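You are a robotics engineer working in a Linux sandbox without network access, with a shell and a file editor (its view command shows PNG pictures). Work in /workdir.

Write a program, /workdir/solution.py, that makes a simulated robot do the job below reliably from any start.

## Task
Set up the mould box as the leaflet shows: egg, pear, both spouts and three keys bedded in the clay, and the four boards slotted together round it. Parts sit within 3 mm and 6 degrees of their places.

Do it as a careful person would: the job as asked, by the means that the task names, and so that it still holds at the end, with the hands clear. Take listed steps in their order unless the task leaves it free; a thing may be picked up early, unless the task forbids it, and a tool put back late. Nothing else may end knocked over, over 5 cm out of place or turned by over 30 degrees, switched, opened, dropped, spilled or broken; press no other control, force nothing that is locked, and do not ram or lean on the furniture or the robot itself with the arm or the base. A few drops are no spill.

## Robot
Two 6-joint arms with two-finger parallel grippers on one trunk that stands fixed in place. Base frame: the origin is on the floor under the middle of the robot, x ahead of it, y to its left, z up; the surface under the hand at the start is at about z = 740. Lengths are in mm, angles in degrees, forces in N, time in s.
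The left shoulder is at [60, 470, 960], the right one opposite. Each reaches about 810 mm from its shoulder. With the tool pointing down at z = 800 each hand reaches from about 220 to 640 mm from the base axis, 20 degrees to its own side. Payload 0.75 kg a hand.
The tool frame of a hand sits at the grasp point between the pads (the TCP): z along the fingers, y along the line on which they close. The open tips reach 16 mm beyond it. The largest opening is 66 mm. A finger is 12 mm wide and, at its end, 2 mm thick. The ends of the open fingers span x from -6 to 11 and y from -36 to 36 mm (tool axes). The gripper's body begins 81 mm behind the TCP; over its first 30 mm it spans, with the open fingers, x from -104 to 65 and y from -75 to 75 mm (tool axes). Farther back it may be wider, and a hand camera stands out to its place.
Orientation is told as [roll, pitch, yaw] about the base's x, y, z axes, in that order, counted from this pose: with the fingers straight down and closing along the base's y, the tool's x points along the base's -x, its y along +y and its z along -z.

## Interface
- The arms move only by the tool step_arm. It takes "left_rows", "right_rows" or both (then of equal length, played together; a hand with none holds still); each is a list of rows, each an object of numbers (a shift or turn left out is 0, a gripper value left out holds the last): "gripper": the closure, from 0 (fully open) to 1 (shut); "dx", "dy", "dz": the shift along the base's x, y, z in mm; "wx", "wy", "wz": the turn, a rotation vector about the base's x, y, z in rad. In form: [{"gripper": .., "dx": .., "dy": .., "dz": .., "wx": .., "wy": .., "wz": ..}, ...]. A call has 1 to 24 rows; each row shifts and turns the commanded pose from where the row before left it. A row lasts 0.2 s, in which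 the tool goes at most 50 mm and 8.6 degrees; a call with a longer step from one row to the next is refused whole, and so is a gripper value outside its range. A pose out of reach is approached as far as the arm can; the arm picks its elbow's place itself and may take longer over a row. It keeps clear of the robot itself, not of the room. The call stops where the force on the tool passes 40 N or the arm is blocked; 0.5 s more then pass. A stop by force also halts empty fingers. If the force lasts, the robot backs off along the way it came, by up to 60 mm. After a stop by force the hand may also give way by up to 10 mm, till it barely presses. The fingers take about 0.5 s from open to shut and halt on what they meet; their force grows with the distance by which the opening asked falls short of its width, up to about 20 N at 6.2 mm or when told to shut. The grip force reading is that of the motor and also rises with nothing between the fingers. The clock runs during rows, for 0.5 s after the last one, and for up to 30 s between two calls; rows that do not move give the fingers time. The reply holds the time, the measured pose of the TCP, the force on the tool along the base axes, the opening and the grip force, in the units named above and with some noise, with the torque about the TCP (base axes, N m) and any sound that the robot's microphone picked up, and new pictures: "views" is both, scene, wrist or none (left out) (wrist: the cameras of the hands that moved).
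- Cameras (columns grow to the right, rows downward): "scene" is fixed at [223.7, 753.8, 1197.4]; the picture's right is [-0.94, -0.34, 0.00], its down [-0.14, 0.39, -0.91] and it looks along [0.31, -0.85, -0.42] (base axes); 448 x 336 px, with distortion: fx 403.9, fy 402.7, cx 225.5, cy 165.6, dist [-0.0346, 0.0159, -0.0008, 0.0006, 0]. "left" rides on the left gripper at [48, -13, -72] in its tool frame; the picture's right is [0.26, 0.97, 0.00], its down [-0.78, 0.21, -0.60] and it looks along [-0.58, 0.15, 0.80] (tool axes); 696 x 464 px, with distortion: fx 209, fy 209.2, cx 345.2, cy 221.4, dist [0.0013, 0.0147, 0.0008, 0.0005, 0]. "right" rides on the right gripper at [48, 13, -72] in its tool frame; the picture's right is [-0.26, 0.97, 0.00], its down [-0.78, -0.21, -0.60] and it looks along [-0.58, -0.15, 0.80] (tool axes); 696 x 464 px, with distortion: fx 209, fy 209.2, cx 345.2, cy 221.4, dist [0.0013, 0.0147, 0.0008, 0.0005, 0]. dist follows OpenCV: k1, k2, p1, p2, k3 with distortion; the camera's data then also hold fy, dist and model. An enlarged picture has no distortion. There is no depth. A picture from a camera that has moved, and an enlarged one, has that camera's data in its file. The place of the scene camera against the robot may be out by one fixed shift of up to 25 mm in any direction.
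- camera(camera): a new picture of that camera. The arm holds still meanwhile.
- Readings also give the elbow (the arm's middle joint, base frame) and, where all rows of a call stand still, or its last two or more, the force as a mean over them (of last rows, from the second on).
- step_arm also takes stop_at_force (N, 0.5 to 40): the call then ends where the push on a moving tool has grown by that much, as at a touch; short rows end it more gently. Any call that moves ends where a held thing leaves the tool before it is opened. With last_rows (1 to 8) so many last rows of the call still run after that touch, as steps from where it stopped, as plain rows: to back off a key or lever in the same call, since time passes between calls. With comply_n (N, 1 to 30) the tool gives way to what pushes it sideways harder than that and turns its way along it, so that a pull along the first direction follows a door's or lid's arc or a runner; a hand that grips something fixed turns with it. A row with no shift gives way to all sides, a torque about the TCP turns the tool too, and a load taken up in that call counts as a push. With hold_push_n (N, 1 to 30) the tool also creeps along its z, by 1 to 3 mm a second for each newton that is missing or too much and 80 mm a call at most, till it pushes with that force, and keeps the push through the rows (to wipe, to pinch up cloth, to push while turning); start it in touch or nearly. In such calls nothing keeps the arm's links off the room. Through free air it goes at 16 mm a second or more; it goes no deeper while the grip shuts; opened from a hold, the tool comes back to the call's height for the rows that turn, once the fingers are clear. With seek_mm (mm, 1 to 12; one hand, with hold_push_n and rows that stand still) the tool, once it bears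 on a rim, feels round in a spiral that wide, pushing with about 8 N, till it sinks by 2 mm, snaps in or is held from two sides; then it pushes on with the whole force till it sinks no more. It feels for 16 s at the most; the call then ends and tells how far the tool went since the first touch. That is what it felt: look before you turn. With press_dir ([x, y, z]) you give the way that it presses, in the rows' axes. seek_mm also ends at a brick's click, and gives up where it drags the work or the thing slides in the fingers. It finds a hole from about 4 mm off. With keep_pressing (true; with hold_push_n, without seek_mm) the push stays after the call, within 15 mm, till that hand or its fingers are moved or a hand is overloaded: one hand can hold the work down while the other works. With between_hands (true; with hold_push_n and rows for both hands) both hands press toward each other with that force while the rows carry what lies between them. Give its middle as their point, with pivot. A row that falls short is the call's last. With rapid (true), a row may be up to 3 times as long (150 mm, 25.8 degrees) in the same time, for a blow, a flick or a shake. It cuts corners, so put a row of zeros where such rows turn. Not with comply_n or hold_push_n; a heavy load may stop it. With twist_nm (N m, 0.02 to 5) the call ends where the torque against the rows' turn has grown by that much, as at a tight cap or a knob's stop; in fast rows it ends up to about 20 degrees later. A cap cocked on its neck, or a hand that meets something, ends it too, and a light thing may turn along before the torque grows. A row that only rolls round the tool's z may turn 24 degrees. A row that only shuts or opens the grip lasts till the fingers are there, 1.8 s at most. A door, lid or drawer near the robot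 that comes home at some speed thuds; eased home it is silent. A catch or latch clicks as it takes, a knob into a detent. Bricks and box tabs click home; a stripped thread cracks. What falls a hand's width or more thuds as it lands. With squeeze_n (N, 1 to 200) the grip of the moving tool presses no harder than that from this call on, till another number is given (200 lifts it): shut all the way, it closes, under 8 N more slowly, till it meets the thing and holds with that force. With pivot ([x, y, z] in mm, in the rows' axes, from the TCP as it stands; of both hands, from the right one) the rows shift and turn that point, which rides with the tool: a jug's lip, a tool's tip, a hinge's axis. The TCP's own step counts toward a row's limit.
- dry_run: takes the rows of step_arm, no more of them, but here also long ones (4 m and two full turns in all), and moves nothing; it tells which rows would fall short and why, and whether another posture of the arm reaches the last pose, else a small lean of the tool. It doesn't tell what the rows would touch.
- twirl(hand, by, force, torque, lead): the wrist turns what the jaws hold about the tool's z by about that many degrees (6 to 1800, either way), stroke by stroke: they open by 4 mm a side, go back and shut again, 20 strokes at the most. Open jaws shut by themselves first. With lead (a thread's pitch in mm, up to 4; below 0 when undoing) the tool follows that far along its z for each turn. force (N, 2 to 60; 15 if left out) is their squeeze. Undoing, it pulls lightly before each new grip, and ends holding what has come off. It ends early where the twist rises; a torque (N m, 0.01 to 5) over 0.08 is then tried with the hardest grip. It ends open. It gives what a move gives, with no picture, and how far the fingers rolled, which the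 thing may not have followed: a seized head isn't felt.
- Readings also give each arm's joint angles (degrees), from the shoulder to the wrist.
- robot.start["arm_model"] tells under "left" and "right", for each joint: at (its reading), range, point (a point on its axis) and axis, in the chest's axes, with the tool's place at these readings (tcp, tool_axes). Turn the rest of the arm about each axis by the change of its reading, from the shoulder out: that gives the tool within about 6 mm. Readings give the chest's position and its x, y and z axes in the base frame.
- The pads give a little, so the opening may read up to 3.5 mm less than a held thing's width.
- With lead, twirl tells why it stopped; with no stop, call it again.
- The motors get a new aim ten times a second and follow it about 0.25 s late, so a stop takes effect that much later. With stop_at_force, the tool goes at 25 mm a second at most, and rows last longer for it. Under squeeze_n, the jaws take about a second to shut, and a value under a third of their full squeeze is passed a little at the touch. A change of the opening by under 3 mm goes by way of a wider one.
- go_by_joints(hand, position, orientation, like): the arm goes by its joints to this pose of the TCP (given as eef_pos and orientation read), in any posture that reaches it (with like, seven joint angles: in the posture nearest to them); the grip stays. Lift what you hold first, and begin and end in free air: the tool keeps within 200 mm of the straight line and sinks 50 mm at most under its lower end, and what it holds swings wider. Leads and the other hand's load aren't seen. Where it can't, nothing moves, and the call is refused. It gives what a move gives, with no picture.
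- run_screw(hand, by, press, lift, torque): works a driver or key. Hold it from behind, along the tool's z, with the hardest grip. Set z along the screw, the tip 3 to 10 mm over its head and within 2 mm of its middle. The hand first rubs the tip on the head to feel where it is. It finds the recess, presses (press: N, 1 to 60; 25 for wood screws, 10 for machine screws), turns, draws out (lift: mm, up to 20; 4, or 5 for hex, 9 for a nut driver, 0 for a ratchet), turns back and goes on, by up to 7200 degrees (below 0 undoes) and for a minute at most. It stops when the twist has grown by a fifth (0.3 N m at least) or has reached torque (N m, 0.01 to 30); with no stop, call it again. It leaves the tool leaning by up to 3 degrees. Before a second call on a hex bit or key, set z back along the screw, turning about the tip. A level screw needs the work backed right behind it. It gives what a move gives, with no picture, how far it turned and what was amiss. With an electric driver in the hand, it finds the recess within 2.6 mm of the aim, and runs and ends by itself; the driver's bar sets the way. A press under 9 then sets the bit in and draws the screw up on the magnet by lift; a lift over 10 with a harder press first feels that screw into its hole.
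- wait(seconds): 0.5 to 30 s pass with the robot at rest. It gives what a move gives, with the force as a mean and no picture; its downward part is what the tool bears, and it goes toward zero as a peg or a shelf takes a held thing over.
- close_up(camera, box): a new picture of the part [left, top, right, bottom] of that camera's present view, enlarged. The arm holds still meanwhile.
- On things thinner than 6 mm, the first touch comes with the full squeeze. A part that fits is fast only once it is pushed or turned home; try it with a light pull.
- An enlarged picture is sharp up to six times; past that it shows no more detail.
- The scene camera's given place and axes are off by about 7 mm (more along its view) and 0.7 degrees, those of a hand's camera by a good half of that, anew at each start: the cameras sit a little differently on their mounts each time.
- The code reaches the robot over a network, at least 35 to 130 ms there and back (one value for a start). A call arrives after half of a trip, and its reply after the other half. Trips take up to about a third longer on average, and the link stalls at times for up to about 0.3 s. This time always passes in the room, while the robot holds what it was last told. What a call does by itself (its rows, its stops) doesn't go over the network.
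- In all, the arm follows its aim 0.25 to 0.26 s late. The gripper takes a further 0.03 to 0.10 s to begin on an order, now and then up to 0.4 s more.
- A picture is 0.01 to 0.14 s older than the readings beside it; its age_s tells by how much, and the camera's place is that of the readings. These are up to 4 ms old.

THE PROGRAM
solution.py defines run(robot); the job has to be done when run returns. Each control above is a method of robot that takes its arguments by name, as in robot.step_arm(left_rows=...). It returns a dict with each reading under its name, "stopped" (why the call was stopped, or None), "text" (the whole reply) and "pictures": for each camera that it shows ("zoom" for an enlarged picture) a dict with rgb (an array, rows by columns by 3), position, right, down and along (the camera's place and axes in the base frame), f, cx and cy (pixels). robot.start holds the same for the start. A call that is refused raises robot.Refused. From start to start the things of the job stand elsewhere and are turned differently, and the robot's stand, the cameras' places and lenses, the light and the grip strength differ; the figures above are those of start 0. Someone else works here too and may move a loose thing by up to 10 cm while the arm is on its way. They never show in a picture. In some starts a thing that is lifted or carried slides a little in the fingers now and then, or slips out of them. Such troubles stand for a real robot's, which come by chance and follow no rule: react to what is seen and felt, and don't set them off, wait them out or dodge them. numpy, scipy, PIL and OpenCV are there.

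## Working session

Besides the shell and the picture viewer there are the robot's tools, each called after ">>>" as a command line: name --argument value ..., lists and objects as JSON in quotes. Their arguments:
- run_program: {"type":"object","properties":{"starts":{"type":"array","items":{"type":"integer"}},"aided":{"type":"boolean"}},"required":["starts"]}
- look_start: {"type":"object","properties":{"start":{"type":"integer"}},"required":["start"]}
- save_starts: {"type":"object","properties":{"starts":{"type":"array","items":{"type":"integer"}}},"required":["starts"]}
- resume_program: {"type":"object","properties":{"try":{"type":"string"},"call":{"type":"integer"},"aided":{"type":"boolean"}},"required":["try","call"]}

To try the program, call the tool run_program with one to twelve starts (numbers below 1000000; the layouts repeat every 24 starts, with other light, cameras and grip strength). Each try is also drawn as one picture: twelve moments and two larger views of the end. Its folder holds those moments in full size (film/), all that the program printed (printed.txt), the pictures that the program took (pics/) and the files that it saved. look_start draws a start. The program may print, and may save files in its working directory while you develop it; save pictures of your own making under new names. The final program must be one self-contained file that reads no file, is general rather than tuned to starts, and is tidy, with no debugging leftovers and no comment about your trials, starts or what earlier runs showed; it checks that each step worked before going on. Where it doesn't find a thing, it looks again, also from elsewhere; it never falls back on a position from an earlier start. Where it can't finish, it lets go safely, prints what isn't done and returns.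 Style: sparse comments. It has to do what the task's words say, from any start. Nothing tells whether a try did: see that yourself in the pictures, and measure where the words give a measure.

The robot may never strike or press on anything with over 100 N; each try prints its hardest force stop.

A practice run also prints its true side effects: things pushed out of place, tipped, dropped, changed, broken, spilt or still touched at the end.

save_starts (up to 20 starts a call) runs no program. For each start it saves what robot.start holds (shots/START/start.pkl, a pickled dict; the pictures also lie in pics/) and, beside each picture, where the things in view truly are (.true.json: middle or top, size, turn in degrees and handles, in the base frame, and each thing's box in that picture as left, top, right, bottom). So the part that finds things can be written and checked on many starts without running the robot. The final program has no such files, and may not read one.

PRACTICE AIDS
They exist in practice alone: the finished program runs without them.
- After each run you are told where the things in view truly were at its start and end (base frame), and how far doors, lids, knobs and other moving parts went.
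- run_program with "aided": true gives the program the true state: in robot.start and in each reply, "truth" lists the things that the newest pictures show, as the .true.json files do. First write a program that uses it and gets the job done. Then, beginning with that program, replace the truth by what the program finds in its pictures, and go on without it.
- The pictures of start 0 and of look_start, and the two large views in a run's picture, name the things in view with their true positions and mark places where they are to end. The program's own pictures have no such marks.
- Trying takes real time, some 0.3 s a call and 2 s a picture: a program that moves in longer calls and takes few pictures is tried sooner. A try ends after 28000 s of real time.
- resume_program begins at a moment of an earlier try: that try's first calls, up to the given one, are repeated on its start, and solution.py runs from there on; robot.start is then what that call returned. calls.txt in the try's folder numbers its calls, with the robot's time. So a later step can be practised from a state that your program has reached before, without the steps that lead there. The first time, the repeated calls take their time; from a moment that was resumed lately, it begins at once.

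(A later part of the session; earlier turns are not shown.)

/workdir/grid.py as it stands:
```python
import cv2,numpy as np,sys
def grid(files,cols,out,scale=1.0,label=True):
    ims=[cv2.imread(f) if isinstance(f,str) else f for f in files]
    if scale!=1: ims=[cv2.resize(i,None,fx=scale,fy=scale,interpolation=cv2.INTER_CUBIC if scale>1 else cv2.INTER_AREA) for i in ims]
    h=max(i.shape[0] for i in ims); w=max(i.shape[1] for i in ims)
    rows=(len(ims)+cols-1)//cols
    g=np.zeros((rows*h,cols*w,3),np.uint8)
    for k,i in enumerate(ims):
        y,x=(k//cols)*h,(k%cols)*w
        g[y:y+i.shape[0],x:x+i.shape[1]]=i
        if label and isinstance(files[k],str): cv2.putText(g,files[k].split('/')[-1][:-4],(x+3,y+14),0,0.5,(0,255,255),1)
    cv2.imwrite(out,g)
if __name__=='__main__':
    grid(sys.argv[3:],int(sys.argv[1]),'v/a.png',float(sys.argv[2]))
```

```bash
cd /workdir; cat dev/p1_math.py dev/p2a_colour.py dev/p2_shapes.py dev/p5_plan.py
```

```text
import functools
import itertools

import cv2
import numpy as np
from scipy.optimize import least_squares
from scipy.spatial import ConvexHull
from scipy.spatial.transform import Rotation

DEG = np.pi / 180
X, Y, Z = np.eye(3)
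HANDS = ("left", "right")
TABLE = 740.0


class Trouble(Exception):
    """A step did not work."""


# ---------------------------------------------------------------- geometry

def norm(v):
    return np.linalg.norm(v, axis=-1)


def unit(v):
    v = np.asarray(v, float)
    return v / np.maximum(norm(v), 1e-12)[..., None]


def rot(vector):
    return cv2.Rodrigues(np.asarray(vector, float))[0]


def rotvec(R):
    return Rotation.from_matrix(R[:3, :3]).as_rotvec()


def frame(p=(0, 0, 0), R=np.eye(3)):
    T = np.eye(4)
    T[:3, :3], T[:3, 3] = R, p
    return T


def flat(x, y, yaw, z=TABLE):
    return frame((x, y, z), rot(Z * yaw))


def inv(T):
    return frame(-T[:3, :3].T @ T[:3, 3], T[:3, :3].T)


def apply(T, points):
    return np.asarray(points, float) @ T[:3, :3].T + T[:3, 3]


def nudge(six):
    return frame(six[:3], rot(six[3:]))


def as_six(T):
    return np.r_[T[:3, 3], rotvec(T)]


def shifted(T, by):
    return frame(T[:3, 3] + by, T[:3, :3])


def heading(v):
    return np.arctan2(v[1], v[0])


def angle(a, b):
    return np.arccos(np.clip(unit(a) @ unit(b), -1, 1))


def wrap(a, period=2 * np.pi):
    return (a + period / 2) % period - period / 2


def turn_onto(a, b):
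    return rot(unit(np.cross(a, b)) * angle(a, b))


def blend(A, B, t):
    turn = rotvec(B[:3, :3] @ A[:3, :3].T)
    return frame(A[:3, 3] + t * (B[:3, 3] - A[:3, 3]), rot(turn * t) @ A[:3, :3])


def hand_axes(yaw, lean=0.0, toward=0.0):
    """Tool axes: fingers down at this yaw, then tipped by lean toward a heading."""
    tip = rot(lean * np.array([np.sin(toward), -np.cos(toward), 0]))
    return tip @ rot(Z * yaw) @ np.diag([-1.0, 1, -1])


# -------------------------------------------------------------- kinematics

SHOULDER = {"left": np.array([60.0, 470, 960]), "right": np.array([60.0, -470, 960])}
UPPER_ARM = np.array([60.0, 0, 300])
FOREARM, HAND = 300.0, 199.5
JOINT_LOW = np.array([-170, -100, 5, -170, -100, -170]) * DEG
JOINT_HIGH = np.array([170, 68.5, 170, 170, 122, 170]) * DEG


def forward(hand, q):
    """The tool's frame, and each joint's axis and a point on it."""
    R, axes, points, p = np.eye(3), [], [], SHOULDER[hand]
    links = (0 * Z, UPPER_ARM, FOREARM * Z, 0 * Z, 0 * Z, HAND * Z)
    for value, axis, link in zip(q, (Z, Y, Y, Z, Y, Z), links):
        axes.append(R @ axis)
        points.append(p)
        R = R @ rot(axis * value)
        p = p + R @ link
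    return frame(p, R), np.array(axes), np.array(points)


def inverse(hand, T):
    """Joints (elbow up) for one frame or a stack, and the wrist's distance from the shoulder."""
    R = T[..., :3, :3]
    w = T[..., :3, 3] - HAND * R[..., 2] - SHOULDER[hand]
    span, upper, crank = norm(w), norm(UPPER_ARM), np.arctan2(UPPER_ARM[0], UPPER_ARM[2])
    q0 = np.arctan2(w[..., 1], w[..., 0])
    q1 = np.arctan2(norm(w[..., :2]), w[..., 2]) - crank - np.arccos(
        np.clip((upper**2 + span**2 - FOREARM**2) / (2 * upper * span), -1, 1))
    q2 = crank + np.arccos(np.clip((span**2 - upper**2 - FOREARM**2) / (2 * upper * FOREARM), -1, 1))
    c0, s0, c, s = np.cos(q0), np.sin(q0), np.cos(q1 + q2), np.sin(q1 + q2)
    fore = np.stack([np.stack(row, -1) for row in ((c0 * c, s0 * c, -s), (-s0, c0, 0 * s), (c0 * s, s0 * s, c))], -2)
    M = fore @ R
    return np.stack([q0, q1, q2, np.arctan2(M[..., 1, 2], M[..., 0, 2]), np.arccos(np.clip(M[..., 2, 2], -1, 1)),
                     np.arctan2(M[..., 2, 1], -M[..., 2, 0])], -1), span


def jacobian(hand, q, point):
    _, axes, points = forward(hand, q)
    return np.vstack([np.cross(axes, point - points).T, axes.T])


# ------------------------------------------------------------------ colours

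# For warmth, greenness and brightness: from, to, and how softly the range ends.
COLOURS = {
    "clay": ((0.36, 0.85, 0.1), (-0.3, -0.02, 0.05), (30, 999, 12)),
    "wood": ((0.27, 0.72, 0.08), (0.02, 0.28, 0.05), (35, 999, 12)),
    "slate": ((-0.09, 0.09, 0.06), (-0.12, 0.07, 0.06), (45, 999, 15)),
    "white": ((-0.13, 0.17, 0.06), (-0.08, 0.15, 0.06), (85, 999, 20)),
    "red": ((0.6, 9, 0.15), (-9, -0.42, 0.08), (35, 999, 12)),
    "yellow": ((0.88, 9, 0.12), (0.32, 9, 0.08), (45, 999, 15)),
    "green": ((-0.18, 0.2, 0.1), (0.54, 9, 0.07), (22, 999, 10)),
    "table": ((-0.08, 0.1, 0.06), (0.22, 0.43, 0.05), (35, 999, 12)),
    "black": ((-0.2, 0.25, 0.1), (-0.2, 0.14, 0.08), (0, 85, 25)),
}
MATERIALS = list(COLOURS)


def tones(rgb):
    """Warmth and greenness, which shade and exposure hardly change, and brightness."""
    r, g, b = np.moveaxis(np.log(np.maximum(rgb, 0) + 8) + 0.2 * (rgb / 255)**4, -1, 0)
    return np.stack([r - b, 2 * g - r - b, rgb.max(-1)], -1)


def colour_cast(rgb):
    """A camera's cast, from the green table top in its picture."""
    found = tones(cv2.blur(np.float32(rgb), (5, 5))[::3, ::3].reshape(-1, 3))
    table = found[(found[:, 1] > 0.22) & (found[:, 1] < 0.5) & (abs(found[:, 0]) < 0.3) & (found[:, 2] > 70)]
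    if len(table) < 300:
        return np.zeros(3)
    return np.array([np.median(table[:, 0]), 0.7 * (np.percentile(table[:, 1], 70) - 0.36), 0])


def likeness(found, material):
    low, high, soft = np.float32(COLOURS[material]).T
    return (1 + ((np.maximum(np.maximum(low - found, found - high), 0) / soft)**2).sum(-1))**-1.5


# ------------------------------------------------------------------ shapes

BORDER, CREASE, RIM = range(3)


def corners(x, y, z):
    return np.array(list(itertools.product(x, y, z)), float)


def hull(points):
    """Outward planes of a convex piece."""
    planes = ConvexHull(points).equations
    return planes[np.unique(np.round(planes, 3) + 0.0, axis=0, return_index=True)[1]]


def depth_outside(planes, points):
    return (points @ planes[:, :-1].T + planes[:, -1]).max(-1)


def along_line(a, b, spacing):
    count = max(1, int(round(norm(b - a) / spacing)))
    return a + np.outer((np.arange(count) + 0.5) / count, b - a)


class Faceted:
    """A body known by its straight edges and the convex pieces that it is made of."""

    def __init__(self):
        self.rows, self.pieces, self.tips = [], [], []

    def edge(self, a, b, face, other, material, spacing=4.0, rim=False):
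        a, b = np.array(a, float), np.array(b, float)
        for p in along_line(a, b, spacing):
            self.rows.append(np.r_[p, unit(b - a), face, other, MATERIALS.index(material), rim, spacing])

    def piece(self, points):
        self.pieces.append(hull(points))
        self.tips += list(points)

    def prism(self, polygon, axes, low, high, material, spacing=4.0, skip=lambda p: False):
        """Edges of an anticlockwise polygon, drawn out along the third of the axes."""
        u, v, w = axes
        ring = [a * u + b * v for a, b in polygon]
        sides = [unit(np.cross(b - a, np.cross(u, v))) for a, b in zip(ring, ring[1:] + ring[:1])]
        for i, (a, b) in enumerate(zip(ring, ring[1:] + ring[:1])):
            for level, cap in ((low, -w), (high, w)):
                if not skip((a + b) / 2 + level * w):
                    self.edge(a + level * w, b + level * w, cap, sides[i], material, spacing)
            if angle(sides[i - 1], sides[i]) > 20 * DEG:
                self.edge(a + low * w, a + high * w, sides[i - 1], sides[i], material, spacing)

    def convex(self, points, material, spacing=4.0):
        self.piece(points)
        planes = self.pieces[-1]
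        on = abs(points @ planes[:, :3].T + planes[:, 3]) < 0.02
        for i, j in itertools.combinations(range(len(planes)), 2):
            ends = points[on[:, i] & on[:, j]]
            if len(ends) == 2:
                self.edge(*ends, planes[i, :3], planes[j, :3], material, spacing)

    def hollow(self, path, level, material, spacing=3.0):
        """The rim of a hollow in a top face, running anticlockwise."""
        path = [np.r_[p, level] for p in path]
        for a, b in zip(path, path[1:]):
            self.edge(a, b, Z, unit(np.cross(Z, b - a)), material, spacing, rim=True)

    def include(self, other, pose):
        R = pose[:3, :3]
        for row in other.rows:
            self.rows.append(np.r_[apply(pose, row[:3]), (row[3:12].reshape(3, 3) @ R.T).ravel(), row[12:]])
        self.pieces += [np.c_[p[:, :3] @ R.T, p[:, 3] - p[:, :3] @ R.T @ pose[:3, 3]] for p in other.pieces]
        self.tips += list(apply(pose, other.tips))
        return self

    def edges(self):
        return np.array(self.rows)

    def size(self):
        return norm(np.array(self.tips)).max()

    def distance(self, points):
        return np.min([depth_outside(planes, points) for planes in self.pieces], 0)

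    def outline(self, eye):
        e = self.edges
        points, view = e[:, :3], unit(e[:, :3] - eye)
        first, second = -(view * e[:, 6:9]).sum(1), -(view * e[:, 9:12]).sum(1)
        rim, across = e[:, 13] > 0, np.cross(e[:, 3:6], view)
        outward = np.where(rim[:, None], -e[:, 9:12], e[:, 6:9] + e[:, 9:12])
        kind = np.where(rim, RIM, np.where(np.minimum(first, second) > 0.04, CREASE, BORDER))
        keep = (np.where(rim, first, np.maximum(first, second)) > 0.1) & (norm(across) > 0.25)
        normals = unit(across) * np.sign((across * outward).sum(1))[:, None]
        return points[keep], normals[keep], e[keep, 12].astype(int), kind[keep], (e[:, 14] * norm(across))[keep]


class Turned:
    """A body of revolution about z, from its profile of (z, radius) corners."""

    def __init__(self, profile, material, cuts=()):
        self.profile, self.material = np.array(profile, float), MATERIALS.index(material)
        steps = np.diff(self.profile, axis=0)
        slopes = np.arctan2(-steps[:, 1], steps[:, 0])
        path = []
        for i, slope in enumerate(slopes):
            path += [(*p, slope) for p in along_line(self.profile[i], self.profile[i + 1], 2.0)]
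            if i + 1 < len(slopes) and slopes[i + 1] > slope + 0.3:
                path += [(*self.profile[i + 1], s) for s in np.linspace(slope, slopes[i + 1], 6)]
        z, r, slope = np.array(path).T[:, :, None]
        turn = np.linspace(0, 2 * np.pi, 41)
        self.points = np.stack([r * np.cos(turn), r * np.sin(turn), z + 0 * turn], -1)
        self.normals = np.stack([np.cos(slope) * np.cos(turn), np.cos(slope) * np.sin(turn), np.sin(slope) + 0 * turn], -1)
        ring = np.arange(12) * np.pi / 6
        rings = np.array([(r * np.cos(t), r * np.sin(t), z) for z, r in self.profile for t in ring])
        bounds = [-99, *cuts, 99]
        self.pieces = [hull(rings[(rings[:, 2] >= a) & (rings[:, 2] <= b)]) for a, b in zip(bounds, bounds[1:])]
        self.tips, self.size = rings, norm(rings).max()
        self.section = hull(np.r_[self.profile, self.profile * [1, -1]])

    def radius(self, z):
        return np.interp(z, *self.profile.T)

    def distance(self, points):
        return depth_outside(self.section, np.stack([points[..., 2], norm(points[..., :2])], -1))

    def outline(self, eye):
        facing = (unit(self.points - eye) * self.normals).sum(-1)
        both = np.concatenate([self.points, self.normals], -1)
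        found = []
        for a, b in ((np.s_[:-1, :-1], np.s_[1:, :-1]), (np.s_[:, :-1], np.s_[:, 1:])):
            crossing = facing[a] * facing[b] < 0
            t = (facing[a][crossing] / (facing[a] - facing[b])[crossing])[:, None]
            found.append(both[a][crossing] * (1 - t) + both[b][crossing] * t)
        found = np.concatenate(found)
        points, normals = found[:, :3], unit(found[:, 3:])
        crowd = (norm(points[:, None] - points) < 3).sum(1)
        return points, normals, np.full(len(points), self.material), np.full(len(points), BORDER), 6.0 / crowd


# ------------------------------------------------------------------- planning

LONGEST = 598.0
# Where a thing is pinched: the place on its axis, its width there, and how far the tips reach past it.
PINCH = {"egg": (5.0, 40, 5.0), "pear": (12.0, 42, 5.0), "spout": (1.0, 22, 1.5), "key": (0.5, 19, 2.5),
         "long": (40.0, THICK, 20.0), "short": (40.0, THICK, 20.0)}
# How far a thing goes straight down into its place.
STROKE = {"egg": 20, "pear": 20, "spout": 15, "key": 20, "long": 45, "short": 85}


def beyond(value, start, scale):
    return (np.maximum(value - start, 0) / scale)**2


def lifted(frames, height):
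    frames = np.array(frames)
    frames[..., 2, 3] += height
    return frames


def strain(hand, frames):
    """How awkward these tool frames are for the arm; infinite where it can't take them."""
    q, span = inverse(hand, frames)
    room = np.minimum(q - JOINT_LOW, JOINT_HIGH - q).min(-1)
    cost = (beyond(span, 550, 25) + beyond(-q[..., 4], -35 * DEG, 12 * DEG) + beyond(q[..., 4], 100 * DEG, 8 * DEG)
            + beyond(abs(q[..., 3]), 60 * DEG, 30 * DEG) + beyond(-room, -12 * DEG, 7 * DEG))
    return np.where((span < LONGEST) & (room > 0) & (q[..., 4] > 15 * DEG) & (abs(q[..., 3]) < 115 * DEG), cost, np.inf)


def clearance(frames, points, bodies, floor=TABLE):
    """For each frame, the least room between its points (with their margins) and the bodies."""
    room = np.zeros(len(frames))
    for i in range(0, len(frames), 200):
        part = frames[i:i + 200]
        placed = points[:, :3] @ part[:, :3, :3].transpose(0, 2, 1) + part[:, None, :3, 3]
        found = placed[..., 2] - floor
        for shape, pose in bodies:
            box = apply(pose, shape.tips)
            near = ((placed > box.min(0) - 35) & (placed < box.max(0) + 35)).all(-1)
            if near.any():
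                found[near] = np.minimum(found[near], shape.distance(apply(inv(pose), placed[near])))
        room[i:i + 200] = (found - points[:, 3]).min(1)
    return room


def pinch(point, depth, pitch, flip):
    """The tool at a point of a thing, closing along its y and tipped by pitch from its -z."""
    return frame(point, rot(Y * pitch) @ rot(Z * flip) @ np.diag([-1.0, 1, -1])) @ frame((-PAD_X, 0, depth - TIP))


@functools.cache
def grasps(kind):
    """The ways to hold a thing, as tool frames in its own, and what speaks against each."""
    z, _, depth = PINCH[kind]
    if kind in BOARDS:
        ways = [((x, 0, z - depth), 0, pitch, beyond(abs(x), 0, 22))
                for x in range(-48, 49, 12) for pitch in np.arange(-56, 57, 7)]
    elif kind == "key":
        ways = [((0, 0, z), depth, pitch, 0) for pitch in np.arange(0, 106, 5)]
    else:
        ways = [((0, 0, z), depth, pitch, 0) for pitch in np.arange(20, 161, 7)]
    frames = np.array([pinch(point, reach, pitch * DEG, flip) for point, reach, pitch, _ in ways for flip in (0, np.pi)])
    costs = np.repeat([way[3] for way in ways], 2)
    free = clearance(frames, HOUSING_POINTS, [(SHAPES[kind], np.eye(4))], -999) > 0
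    return frames[free], costs[free]


@functools.cache
def turns(kind, step=8):
    """The turns that leave a thing as it was."""
    return np.array([frame(R=rot(Z * a * DEG)) for a in range(0, 360, 180 if kind in BOARDS else step)])


def nearest_turn(kind, pose, like):
    options = pose @ turns(kind, 1)
    return options[(options[:, :3, :3] * like[:3, :3]).sum((1, 2)).argmax()]


def backed(T, distance):
    return T @ frame(-distance * Z)


def rate(hand, kind, frames, bodies, placing):
    """The cost of taking or leaving a thing with the tool at these frames, and how much higher the fingers must stay."""
    shape, frames = frames.shape[:-2], frames.reshape(-1, 4, 4)
    lean = np.arccos(np.clip(-frames[:, 2, 2], -1, 1))
    sight = np.arcsin(frames[:, 2, :3] @ unit(LENS - [PAD_X, 0, 10]))
    cost = beyond(lean, 0, 35 * DEG) + beyond(lean, 42 * DEG, 8 * DEG) + beyond(-sight, -50 * DEG, 18 * DEG if placing else 35 * DEG)
    cost[lean > 62 * DEG] = np.inf
    live = np.isfinite(cost)
    stroke = STROKE[kind] if placing else 30
    cost[live] += np.maximum(strain(hand, frames[live]), strain(hand, lifted(frames[live], stroke)))
    live, width = np.isfinite(cost), PINCH[kind][1]
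    room = clearance(frames[live], HOUSING_POINTS, bodies)
    cost[live] += np.where(room > -3, beyond(-room, -8, 6), np.inf)
    live, raised = np.flatnonzero(np.isfinite(cost)), np.zeros(len(cost))
    points = np.r_[finger_points(width), finger_points(width + (6 if placing else 14))]
    best = np.full(len(live), np.inf)
    for height in range(0, 1 if kind in BOARDS else 5 if kind == "key" else 15 if placing else 7, 2):
        shortfall = (height / (6 if placing else 2))**2
        still = np.flatnonzero(best > shortfall)
        room = clearance(lifted(frames[live[still]], height), points, bodies)
        here = shortfall + np.where(room > -1, beyond(-room, -2, 1.5) if placing else beyond(-room, -5, 2.5), np.inf)
        raised[live[still[here < best[still]]]] = np.clip(height - room, 0, height)[here < best[still]]
        best[still] = np.minimum(best[still], here)
    cost[live] += best
    return cost.reshape(shape), raised.reshape(shape)


def rate_grasps(hand, kind, pose, bodies, placing):
    """For each grasp of a thing at this pose, its least cost and the tool's frame for that."""
    frames = pose @ turns(kind)[None] @ grasps(kind)[0][:, None]
    cost, raised = rate(hand, kind, frames, bodies, placing)
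    return cost.min(1) + grasps(kind)[1] / 2, lifted(frames, raised)[np.arange(len(frames)), cost.argmin(1)]
```

```bash
cd /workdir; cat dev/harness.py dev/x_all.py dev/build.py dev/lib.py; ls runs/022_start15 | head -30; ls runs/022_start15 | wc -l
```

```text
# ======================= development only
import pickle, os, io, time as _time
np.set_printoptions(precision=1, suppress=True, linewidth=200)
LOG = open("log.txt", "w", buffering=1)
class Counting:
    def __init__(s, robot): s.r, s.n, s.t, s.start, s.Refused, s.last = robot, 0, 0., robot.start, robot.Refused, robot.start; s.pics = 0
    def __getattr__(s, name):
        f = getattr(s.r, name)
        def call(**k):
            s.n += 1
            r = f(**k); s.t = r.get("time_s", s.t) or s.t; s.last = r; s.pics += len(r.get("pictures") or {})
            return r
        return call
ROBOT = None
def log(*a):
    print("%3d %5.0f" % (ROBOT.n, ROBOT.t), *[("%.2f" % v if isinstance(v, (float, np.floating)) else v) for v in a], file=LOG)
def six(T): return as_six(T) / [1, 1, 1, DEG, DEG, DEG]
def overlay(name, P, fits, text=""):
    im = P.rgb[..., ::-1].clip(0, 255).astype("u1").copy()
    for f in fits:
        if f is not None and hasattr(f, "detail"):
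            for uv, g in zip(P.project(f.detail[0]), f.detail[1]):
                if abs(uv).max() < 3000: cv2.circle(im, (int(uv[0] * 4), int(uv[1] * 4)), 5, (255, 60, 0) if g > .2 else (0, 0, 255), -1, cv2.LINE_AA, 2)
    t = "%d %s %s" % (ROBOT.n, name, text + " ".join("%.2f" % f.support for f in fits if f is not None))
    cv2.putText(im, t, (5, 24), 0, .8, (0, 0, 0), 4); cv2.putText(im, t, (5, 24), 0, .8, (0, 255, 255), 2)
    cv2.imwrite("o%03d_%s.jpg" % (ROBOT.n, name), im, [cv2.IMWRITE_JPEG_QUALITY, 80])
def spy(cls, name, after):
    f = getattr(cls, name)
    def g(self, *a, **k):
        r = f(self, *a, **k); after(self, r, *a, **k); return r
    setattr(cls, name, g)
def _s(self, r, view, *a, **k):
    if r: overlay("mould", view, [r]); log("mould", view.arm.hand if hasattr(view, "arm") else "scene", r.support, r.seen, six(inv(self.mould.pose @ CLAY_MIDDLE) @ r.pose @ CLAY_MIDDLE))
spy(World, "fit_mould", _s)
def _s(self, r, view, *a, **k): overlay("rack", view, [r]); log("rack", r.support, six(r.pose))
spy(World, "fit_rack", _s)
def _s(self, r, arm): log("mount", arm.hand, six(arm.mount))
spy(World, "find_fingers", _s)
def _s(self, r): log("calibrated", six(self.mould.pose), *[(a.offsets / DEG, six(a.extra)) for a in self.arms])
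spy(World, "study_mould", _s)
_fr = fit_resting
def fit_resting(view, kind, *a):
    r = _fr(view, kind, *a); overlay(kind, view, [r]); log("part", kind, r.support, r.seen, r.pose[:3, 3], heading(r.pose[:3, 2]) / DEG, np.arcsin(r.pose[2, 2].clip(-1, 1)) / DEG); return r
MOVES = []
def _s(self, r, path, **k): MOVES.append((ROBOT.n, self.hand, self.aim, self.q, self.goal, self.way, self.trim, self.force, self.moment))
spy(Arm, "follow", _s)
def _s(self, r, T, onward, *a):
    ms = [m for m in MOVES[-4:] if np.allclose(m[4], self.goal)]
    log("arrive", r, *[self.frame_at(m[3])[:3, 3] - T[:3, 3] for m in ms], "way", self.way, "trim", np.round(self.trim / DEG, 2).tolist())
spy(Arm, "arrive", _s)
def _s(self, r, arm, views):
    for i, v in enumerate(views): overlay("held%d" % i, v, [r])
    one = Fit(views[:1], arm.held.shape, r.pose, [2, 2, 2, .05, .05, .05], 3, self.bodies())
    G = inv(arm.grasp); log("held", arm.held.kind, len(views), r.support, r.seen, "gap", arm.gap, "at", G[:3, 3], "axis", np.round(G[:3, 2], 3).tolist(), "shift", r.shift / [1, 1, 1, DEG, DEG, DEG], "one", one.pose[:3, 3] - r.pose[:3, 3], angle(one.pose[:3, 2], r.pose[:3, 2]) / DEG)
    keep("held", arm.held.kind, views, r.pose, self)
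spy(World, "fit_held", _s)
KEPT = []
def keep(what, kind, views, pose, w):
    KEPT.append((what, kind, ROBOT.n, [(cv2.imencode(".png", v.rgb.clip(0, 255).astype("u1"))[1], v.focal, v.centre, v.pose, v.cast, getattr(v, "gap", None), getattr(v, "tool", None), [(a.pose, round(a.gap)) for a in w.arms]) for v in views], pose, w.mould.pose, [(t.kind, t.pose, t.place) for t in w.things]))
def _s(self, r, arm, thing): log("refit", thing.kind, thing.pose[:3, 3])
spy(World, "refit", _s)
def tool(T): return "at %s lean %.0f to %.0f camx %.0f" % (T[:3, 3], np.arccos(-T[2, 2]) / DEG, heading(T[:3, 2]) / DEG, heading(T[:3, 0]) / DEG)
def _s(self, r, index): log("=== plan", index, r[1].kind, r[0].hand, "cost", self.detail, len(r[3][0]), tool(r[2]))
spy(Job, "plan", _s)
def _s(self, r, arm, poses, onward): log("delivery station", r[0], "of", len(poses), "raised", r[2], tool(poses[r[0]] @ r[1] @ arm.grasp))
spy(Job, "delivery", _s)
_lower = Job.lower
def lower(self, arm, stages):
    k = len(MOVES); miss = getattr(self, "detail", None); r = _lower(self, arm, stages); M = self.mould.pose[:3, :3]
    log("lower", r, "miss", miss, *[(arm.frame_at(m[3])[:3, 3] - arm.frame_at(m[4])[:3, 3]) @ M for m in MOVES[k:]], "F", arm.force); self.detail = None
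    return r
Job.lower = lower
_slide = Arm.slide
def slide(self, T):
    k = len(MOVES); log("slide", self.hand, tool(self.pose), "to", T[:3, 3], "gap", self.gap)
    try: _slide(self, T)
    finally: log("slid", *[(self.frame_at(m[3])[:3, 3] - self.frame_at(m[4])[:3, 3], m[7]) for m in MOVES[k:]], "gap", self.gap)
Arm.slide = slide
def hook(self, thing, fit, views, shift, turn):
    for i, v in enumerate(views): overlay("set%d_%d" % (i, thing.place), v, [fit])
    log("set", thing.place, thing.kind, thing.seated, fit.support, "off", shift, "turn", turn / DEG, len(views)); keep("set", thing.kind, views, fit.pose, self)
Job.detail_hook = hook
_advance = Job.advance
def advance(self, index):
    if not self.occupant(index) and not os.path.exists("state_%d.pkl" % index): checkpoint(self, index)
    return _advance(self, index)
Job.advance = advance
class Pk(pickle.Pickler):
    def persistent_id(s, o):
        if o is ROBOT: return "ROBOT"
        if isinstance(o, (Faceted, Turned)):
            for k, v in [*SHAPES.items(), ("stand", SPOUT_STAND), ("platform", PLATFORM[0])]:
                if o is v: return "shape " + k
        if isinstance(o, type) and o.__name__ in ("Job", "Arm", "Thing"): return "class " + o.__name__
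class Upk(pickle.Unpickler):
    def persistent_load(s, k):
        return ROBOT if k == "ROBOT" else globals()[k[6:]] if k[:5] == "class" else {**SHAPES, "stand": SPOUT_STAND, "platform": PLATFORM[0]}[k[6:]]
def checkpoint(job, name):
    job.detail = None
    with open("state_%s.pkl" % name, "wb") as f: Pk(f).dump((job, ROBOT.n))
    log("checkpoint", name)
def finish():
    pickle.dump(KEPT, open("kept.pkl", "wb")); pickle.dump(MOVES, open("moves.pkl", "wb"))
STATE = None
def begin(robot):
    global ROBOT
    import base64, zlib
    ROBOT = Counting(robot)
    if STATE:
        ROBOT.start = {"pictures": pickle.loads(zlib.decompress(base64.b64decode(LENSES)))}
        job, ROBOT.n = Upk(io.BytesIO(zlib.decompress(base64.b64decode(STATE)))).load()
    else:
        job = Job(ROBOT)
    pickle.dump({c: {**p, "rgb": 0 * p["rgb"]} for c, p in ROBOT.start["pictures"].items()}, open("lenses.pkl", "wb"))
    return job


def run(robot):
    job = begin(robot); t0 = _time.process_time()
    try:
        if not STATE:
            job.take_stock(job.calibrate())
            checkpoint(job, "a")
        if not job.riders(job.mould):
            job.persist(job.draw_mould, tries=3)
            job.persist(job.draw_rack, tries=3)
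        if not job.occupant(7):
            job.persist(job.complete, 7, tries=3)
        job.persist(job.complete, 11, tries=3)
        checkpoint(job, "z")
        for base in (job.mould, job.rack):
            job.persist(job.restore, base, tries=3)
        for arm in job.arms: job.park(arm)
    finally:
        print(ROBOT.n, ROBOT.t, ROBOT.pics, "cpu", round(_time.process_time() - t0)); finish()
import sys,os,base64,pickle,zlib
PARTS='p1_math p2a_colour p2_shapes p3_fit p4_things p5_plan p6_arm p7_find p8_world p9_job'.split()
s=''.join(open(f'/workdir/dev/{p}.py').read() for p in PARTS)
args=[a for a in sys.argv[1:] if ':' not in a]; res=[a for a in sys.argv[1:] if ':' in a]
if args:
    s+=open('/workdir/dev/harness.py').read()
    if res:
        d,k=res[0].split(':'); d='/workdir/runs/'+d; n=int(d.split('start')[1].split('_')[0])
        if os.path.exists(d+'/lenses.pkl'): L=open(d+'/lenses.pkl','rb').read()
        else:
            P=pickle.load(open(f'/workdir/shots/{n}/start.pkl','rb'))['pictures']
            L=pickle.dumps({c:{**p,'rgb':0*p['rgb']} for c,p in P.items()})
        enc=lambda b: repr(base64.b64encode(zlib.compress(b)))
        s+=f"STATE = {enc(open(f'{d}/state_{k}.pkl','rb').read())}\nLENSES = {enc(L)}\n"
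        print([l.split()[0] for l in open(d+'/log.txt') if l.split()[2:]==['checkpoint',k]])
    s+=''.join(open(f'/workdir/dev/{p}.py').read() for p in args)
else:
    s=''.join(l for l in s.splitlines(True) if 'self.detail' not in l)
compile(s,'solution.py','exec'); open('/workdir/solution.py','w').write(s); print(len(s.splitlines()),'lines')
import sys,pickle,os,time; sys.path+=['/workdir','/workdir/dev']
for _p in ('p1_math','p2a_colour','p2_shapes','p3_fit','p4_things','p5_plan','p6_arm','p7_find'):
    exec(compile(open(f'/workdir/dev/{_p}.py').read(),_p,'exec'))
from grid import grid
from cal import *
np.set_printoptions(precision=2,suppress=True,linewidth=170)
def camT(p): return frame(p['position'],np.c_[p['right'],p['down'],p['along']])
def pic(p,cast=None):
    T=camT(p); u,_,v=np.linalg.svd(T[:3,:3]); T[:3,:3]=u@v
    return Picture(p,T,colour_cast(p['rgb']) if cast is None else cast)
def draw(P,fits,im=None,s=1):
    im=P.rgb[...,::-1].clip(0,255).astype('u1').copy() if im is None else im
    if s!=1: im=cv2.resize(im,None,fx=s,fy=s,interpolation=cv2.INTER_CUBIC)
    for f in fits:
        if not hasattr(f,'detail'): continue
        pts,good=f.detail[:2]
        for uv,g in zip(P.project(pts),good):
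            cv2.circle(im,(int(((uv[0]+.5)*s-.5)*4),int(((uv[1]+.5)*s-.5)*4)),5,(255,60,0) if g>.2 else (0,0,255),-1,cv2.LINE_AA,2)
    return im
def rectify(P,T,z,ext,s):
    a,b=np.meshgrid(np.arange(ext[0],ext[1],1/s),np.arange(ext[3],ext[2],-1/s))
    uv=P.project(apply(T,np.stack([a,b,0*a+z],-1))).astype('f4')
    return cv2.remap(P.rgb,uv,None,cv2.INTER_CUBIC),P.inside(uv)
import glob
def survey():
    out=[]
    for d in sorted(glob.glob('/workdir/runs/014_start*')):
        s=int(d.split('start')[1]); L=pickle.load(open(d+'/log.pkl','rb')); out+=[(s,)+e for e in L[1:]]
    return out
def kept(*dirs):
    for d in dirs:
        for what,kind,n,vs,pose,mould,things in pickle.load(open(f'/workdir/runs/{d}/kept.pkl','rb')):
            views=[]
            for png,focal,centre,P,cast,gap,tool,arms in vs:
                v=Picture(dict(rgb=cv2.imdecode(png,1),f=focal[0],fy=focal[1],cx=centre[0],cy=centre[1]),P,cast)
                v.tool=tool; v.gap=gap
                v.blockers=[(fingers(gap),tool)] if gap is not None else [(s,T) for T,g in arms for s in (fingers(g),HOUSING_SHAPE)]
                views.append(v)
            yield d,what,kind,n,views,pose,mould,things
calls.txt
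film
film.png
kept.pkl
lenses.pkl
log.txt
moves.pkl
o011_mould.jpg
o013_mould.jpg
o015_mould.jpg
o017_mould.jpg
o019_mould.jpg
o022_mould.jpg
o024_mould.jpg
o026_mould.jpg
o028_mould.jpg
o030_mould.jpg
o037_egg.jpg
o039_pear.jpg
o041_spout.jpg
o042_spout.jpg
o044_key.jpg
o045_key.jpg
o046_key.jpg
o048_rack.jpg
o051_egg.jpg
o057_held0.jpg
o061_mould.jpg
o063_held0.jpg
o063_held1.jpg
676
```

```bash
cd /workdir/runs/022_start15; awk '$1>=324 && $1<=520' log.txt | grep -vE " mould (left|right|scene)| arrive " | sed 's/array//g; s/np.float64//g' | cut -c1-260 | head -90
```

```text
324   472 set 5 key True 0.98 off [-0.8  0.5  0.1] turn 1.82 2
324   472 checkpoint 7
324   472 === plan 7 long left cost 0.32 1 at [388.5 232.1 822.8] lean 14 to -94 camx -94
327   483 refit long [386.3 225.6 789.6]
333   492 held long 1 0.92 120.24 gap 8.40 at [-1.2 -0.1 33.6] axis [0.233, 0.001, -0.972] shift [ 0.3 -0.1 -1.2  0.2  0.4 -0.1] one [-1.3  0.1  0.3] 2.06
333   492 delivery station 0 of 1 raised 0.00 at [367.1 -18.2 831. ] lean 13 to -91 camx -91
336   497 held long 2 0.73 363.76 gap 8.40 at [-0.4 -0.1 33.6] axis [0.242, 0.003, -0.97] shift [ 0.9  0.   0.   0.2 -0.5 -0.3] one [ 0.4 -0.   0.3] 0.85
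341   504 held long 2 0.91 361.95 gap 8.40 at [ 0.6 -0.2 32.8] axis [0.24, -0.002, -0.971] shift [ 1.  -0.2 -0.8 -0.3  0.1  0.1] one [ 0.3 -0.  -0.3] 0.67
345   509 held long 2 0.81 319.25 gap 8.40 at [-3.2 -0.6 30.6] axis [0.232, -0.006, -0.973] shift [ -4.   -0.5  -2.2  -0.2 -25.3   0.4] one [ 1.6  0.1 -1. ] 3.12
348   511 held long 2 0.79 348.77 gap 8.40 at [-3.5 -0.7 30. ] axis [0.157, -0.011, -0.988] shift [-1.7 -0.2 -1.1 -0.3 -7.  -0. ] one [-0.4 -0.2 -2.3] 3.18
351   514 held long 2 0.78 400.85 gap 8.40 at [-0.  -0.1 32.4] axis [0.247, -0.008, -0.969] shift [ 5.   0.7  3.   0.4  6.2 -0.4] one [ 2.   0.  -0.3] 3.27
355   519 held long 2 0.79 295.78 gap 8.40 at [-1.2 -0.7 30.2] axis [0.225, -0.007, -0.974] shift [ -1.6  -0.7  -2.3   0.  -24.5   0.4] one [-0.1 -0.  -1.3] 0.45
358   522 held long 2 0.67 386.33 gap 8.40 at [ 0.3 -0.2 31.9] axis [0.25, -0.008, -0.968] shift [ 1.9  0.4  1.9  0.  -1.5 -0.3] one [ 0.   0.  -0.1] 1.08
365   534 held long 2 0.73 355.54 gap 8.40 at [-1.  -0.1 31.2] axis [0.241, -0.014, -0.97] shift [ 0.4  0.5  1.1 -0.3 -0.9 -0.5] one [ 2.  -0.  -0.7] 3.21
373   546 lower True miss (([-0.7,  1.2, -1.7]), (0.34647760807811867)) [ 0.5  0.5 -1.5] [ 1.1  0.8 -2.1] [ 0.2  0.1 -0.1] [-1.3  2.6 -0.2] [-2.   2.1  0.6] [-1.8  1.8 -0.9] [-1.5  0.7  0.2] [-0.8  0.1  2.1] F [0.1 1.  5. ]
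378   550 set 7 long True 0.69 off [-0.1 -0.2  0.1] turn 0.49 2
378   550 checkpoint 8
378   550 === plan 8 long left cost 3.56 1 at [476.7 241.4 820.8] lean 28 to -94 camx -94
380   554 refit long [473.  219.4 790.1]
386   563 held long 1 0.91 131.39 gap 8.40 at [ 5.8  0.  36.8] axis [0.468, -0.007, -0.884] shift [ 0.7 -0.  -1.2 -0.4  0.1 -0.3] one [-0.3  0.   0.5] 0.55
386   563 delivery station 0 of 1 raised 0.00 at [493.6  -4.1 827.9] lean 28 to -90 camx -91
389   568 held long 2 0.83 426.22 gap 8.40 at [11.7 -0.4 38.7] axis [0.479, -0.003, -0.878] shift [ 6.2 -0.2  1.8  0.5 -0.7 -0.4] one [-0.8  0.  -1.2] 0.92
397   581 held long 2 0.81 451.00 gap 8.40 at [13.3 -0.4 38.4] axis [0.487, -0.012, -0.874] shift [ 8.1 -0.4  1.5  0.1 -1.2 -0.7] one [ 0.1  0.  -1.9] 0.92
403   590 lower False miss (([-0.2, -1.1,  3.7]), (0.646289793434112)) [-1.1  0.2  1.4] [-1.7 -0.8  1.8] [-1.4 -0.5  0.2] [ 0.1 -3.1 -0.4] [-0.3 -2.7  4.5] [-1.3 -2.7  9.3] F [-3.3  1.9  6. ]
406   593 held long 2 0.81 431.25 gap 8.40 at [19.1 -0.5 40.7] axis [0.505, -0.019, -0.863] shift [ 6.3 -0.4  2.1 -0.5 -1.2  0. ] one [ 0.1  0.1 -2.6] 1.49
414   606 held long 2 0.87 376.29 gap 8.40 at [19.7 -0.2 42.4] axis [0.5, -0.019, -0.866] shift [ 0.4  0.2  1.8 -0.1  0.3  0.2] one [ 0.1 -0.  -1.9] 0.84
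417   609 held long 2 0.86 383.84 gap 8.40 at [19.4 -0.2 42.3] axis [0.497, -0.018, -0.867] shift [ 0.   0.2  1.8 -0.1  0.5  0.3] one [ 0.1 -0.  -1.9] 0.73
425   621 lower False miss (([-0.6,  0. ,  0.9]), (0.4045313502467145)) [-0.4 -0.1  0. ] [-0.6 -0.4  1. ] [0.  0.7 0.2] [ 2.2 -1.7 -1.3] [ 1.4 -1.4  0.6] [ 1.4 -0.8  0.9] [ 1.5 -1.3  1.2] [ 0.7 -0.8  5.3] F [-8.9  6.8  3.5]
428   624 held long 2 0.83 443.72 gap 8.40 at [19.  -0.3 41.2] axis [0.497, -0.022, -0.868] shift [-0.4  0.   0.6 -0.4  0.6  0.3] one [ 0.1  0.  -2.5] 0.95
432   629 held long 2 0.83 426.32 gap 8.40 at [19.   0.  42.2] axis [0.503, -0.026, -0.864] shift [-0.2  0.2  1.5 -0.5  0.1  0.2] one [ 0.   0.  -1.4] 0.93
440   641 lower False miss (([ 0.3, -0.4,  0.6]), (0.2357951158877168)) [ 0.1 -0.9  1. ] [ 0.1 -1.5  0. ] [ 1.2 -0.9 -0.9] [ 1.8 -1.6 -1.4] [ 1.1 -1.7  0.5] [ 0.8 -1.2  0.6] [ 0.4 -1.   0.5] [-0.7 -0.9  5.6] F [-8.2  8.5  4.3]
443   644 held long 2 0.83 445.81 gap 8.40 at [17.8  0.2 42.2] axis [0.509, -0.029, -0.861] shift [-1.3  0.3  1.4 -0.8 -0.2  0.3] one [ 0.1  0.  -1.8] 0.57
447   649 held long 2 0.83 428.08 gap 8.40 at [19.9 -0.  42.1] axis [0.519, -0.03, -0.854] shift [ 1.2  0.   1.1 -0.9 -0.9  0.2] one [ 0.  0. -1.] 1.58
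450   652 held long 2 0.83 419.14 gap 8.40 at [17.8  0.1 42.3] axis [0.509, -0.026, -0.86] shift [-1.2  0.3  1.5 -0.6 -0.3  0.3] one [ 0.1 -0.  -1.6] 0.67
454   657 held long 2 0.84 445.53 gap 8.40 at [19.6 -0.  42.3] axis [0.517, -0.028, -0.855] shift [ 0.9  0.1  1.3 -0.7 -0.8  0.2] one [ 0.  0. -1.] 1.26
460   666 lower False miss (([ 0. , -0.8,  1.3]), (0.6196259731458282)) [ 0.5 -0.1  1.5] [ 0.8 -0.8  1.1] [ 0.2 -0.6  1.2] [ 1.1 -3.2  0.2] [-0.1 -3.2  5.2] [-1.4 -3.  10.4] F [-2.3  2.1  8.1]
463   669 held long 2 0.84 456.39 gap 8.40 at [16.8 -0.1 42.1] axis [0.53, -0.024, -0.848] shift [-1.5  0.2  0.9 -0.4 -1.6  0.2] one [ 0.1  0.  -1.9] 0.78
466   671 held long 2 0.83 427.45 gap 8.40 at [17.6 -0.  42.4] axis [0.52, -0.025, -0.854] shift [-1.   0.3  1.4 -0.5 -1.   0.1] one [ 0.1 -0.  -1.7] 0.56
471   678 held long 2 0.85 420.24 gap 8.40 at [17.8 -0.  42.8] axis [0.526, -0.023, -0.85] shift [-0.6  0.3  1.7 -0.4 -1.4  0.2] one [ 0.1  0.  -1.7] 0.55
479   690 lower False miss (([ 0.4, -1.1,  0. ]), (0.2633548925203279)) [-0.1 -0.2  0.1] [ 0.2 -0.5 -2.2] [-0.4 -1.3  0.4] [ 0.7 -2.9 -1.1] [-0.6 -1.5 -0.1] [-0.2 -1.3 -1.6] [-1.8 -1.5 -0.2] [-2.5 -1.   5.4] F [-4.5  4.7  4.6]
480   693 TROUBLE the long doesn't go into its place
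481   696 delivery station 2 of 18 raised 0.00 at [288.4  68.9 807.1] lean 32 to -118 camx -121
483   700 held long 1 1.00 126.01 gap 8.40 at [17.4 -0.2 43.2] axis [0.516, -0.016, -0.856] shift [-1.3  0.1  2.3 -0.1 -0.7  0.5] one [ 0.1 -0.  -1. ] 0.77
487   707 lower False miss None [0.5 0.6 0.8] [-1.1  0.4  5.4] F [-0.9  3.2  8.2]
490   711 === plan 8 long left cost 3.47 1 at [280.6  54.  816.3] lean 28 to -119 camx -120
492   713 refit long [271.4  35.  784.6]
499   725 held long 1 0.93 134.49 gap 8.40 at [ 4.1 -0.4 40.2] axis [0.471, -0.008, -0.882] shift [-0.5 -0.5  0.9 -0.5  0.  -0.4] one [-0.1  0.1 -0.2] 0.90
499   725 delivery station 0 of 1 raised 0.00 at [492.4  -3.2 831.5] lean 28 to -90 camx -91
502   729 held long 2 0.85 437.72 gap 8.40 at [ 3.6  0.1 39.1] axis [0.477, -0.023, -0.878] shift [-0.3  0.1 -1.  -0.8 -0.4 -0.4] one [-0.8 -0.  -1.5] 1.04
505   732 held long 2 0.83 437.14 gap 8.40 at [ 3.5  0.2 39.4] axis [0.476, -0.024, -0.879] shift [-0.4  0.2 -0.7 -0.8 -0.3 -0.5] one [-0.8  0.2 -1.4] 1.05
513   744 lower True miss (([ 0.1, -0.2,  0.1]), (0.3485593996991955)) [ 0.7 -0.1 -0.3] [ 0.2 -0.8  0.2] [ 0.4  0.3 -0.2] [ 2.2 -2.2 -2.7] [ 2.  -2.   0.2] [ 2.7 -1.2 -2.7] [ 0.4 -1.8 -0.1] [-0.5 -0.9  4.7] F [-6.6  4.3  4.5]
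518   748 set 8 long True 0.74 off [ 2.1 -0.7  2.9] turn 0.85 2
518   748 checkpoint 9
518   748 === plan 9 short left cost 0.32 1 at [425.1 229.8 822.8] lean 14 to -94 camx -94
520   752 refit short [426.3 223.4 789.6]
```

```bash
cd /workdir/runs/022_start15; ls o38* o39* o40* o50* o51* | tr '\n' ' '; cd /workdir; python3 grid.py 3 0.9 runs/022_start15/o386_held0.jpg runs/022_start15/o389_held0.jpg runs/022_start15/o389_held1.jpg runs/022_start15/o406_held0.jpg runs/022_start15/o406_held1.jpg runs/022_start15/o505_held1.jpg runs/022_start15/o518_set0_8.jpg runs/022_start15/o518_set1_8.jpg runs/022_start15/o378_set0_7.jpg
```

```text
o386_held0.jpg o388_mould.jpg o389_held0.jpg o389_held1.jpg o389_mould.jpg o396_mould.jpg o397_held0.jpg o397_held1.jpg o397_mould.jpg o405_mould.jpg o406_held0.jpg o406_held1.jpg o406_mould.jpg o501_mould.jpg o502_held0.jpg o502_held1.jpg o502_mould.jpg o504_mould.jpg o505_held0.jpg o505_held1.jpg o505_mould.jpg o517_mould.jpg o518_mould.jpg o518_set0_8.jpg o518_set1_8.jpg 
```

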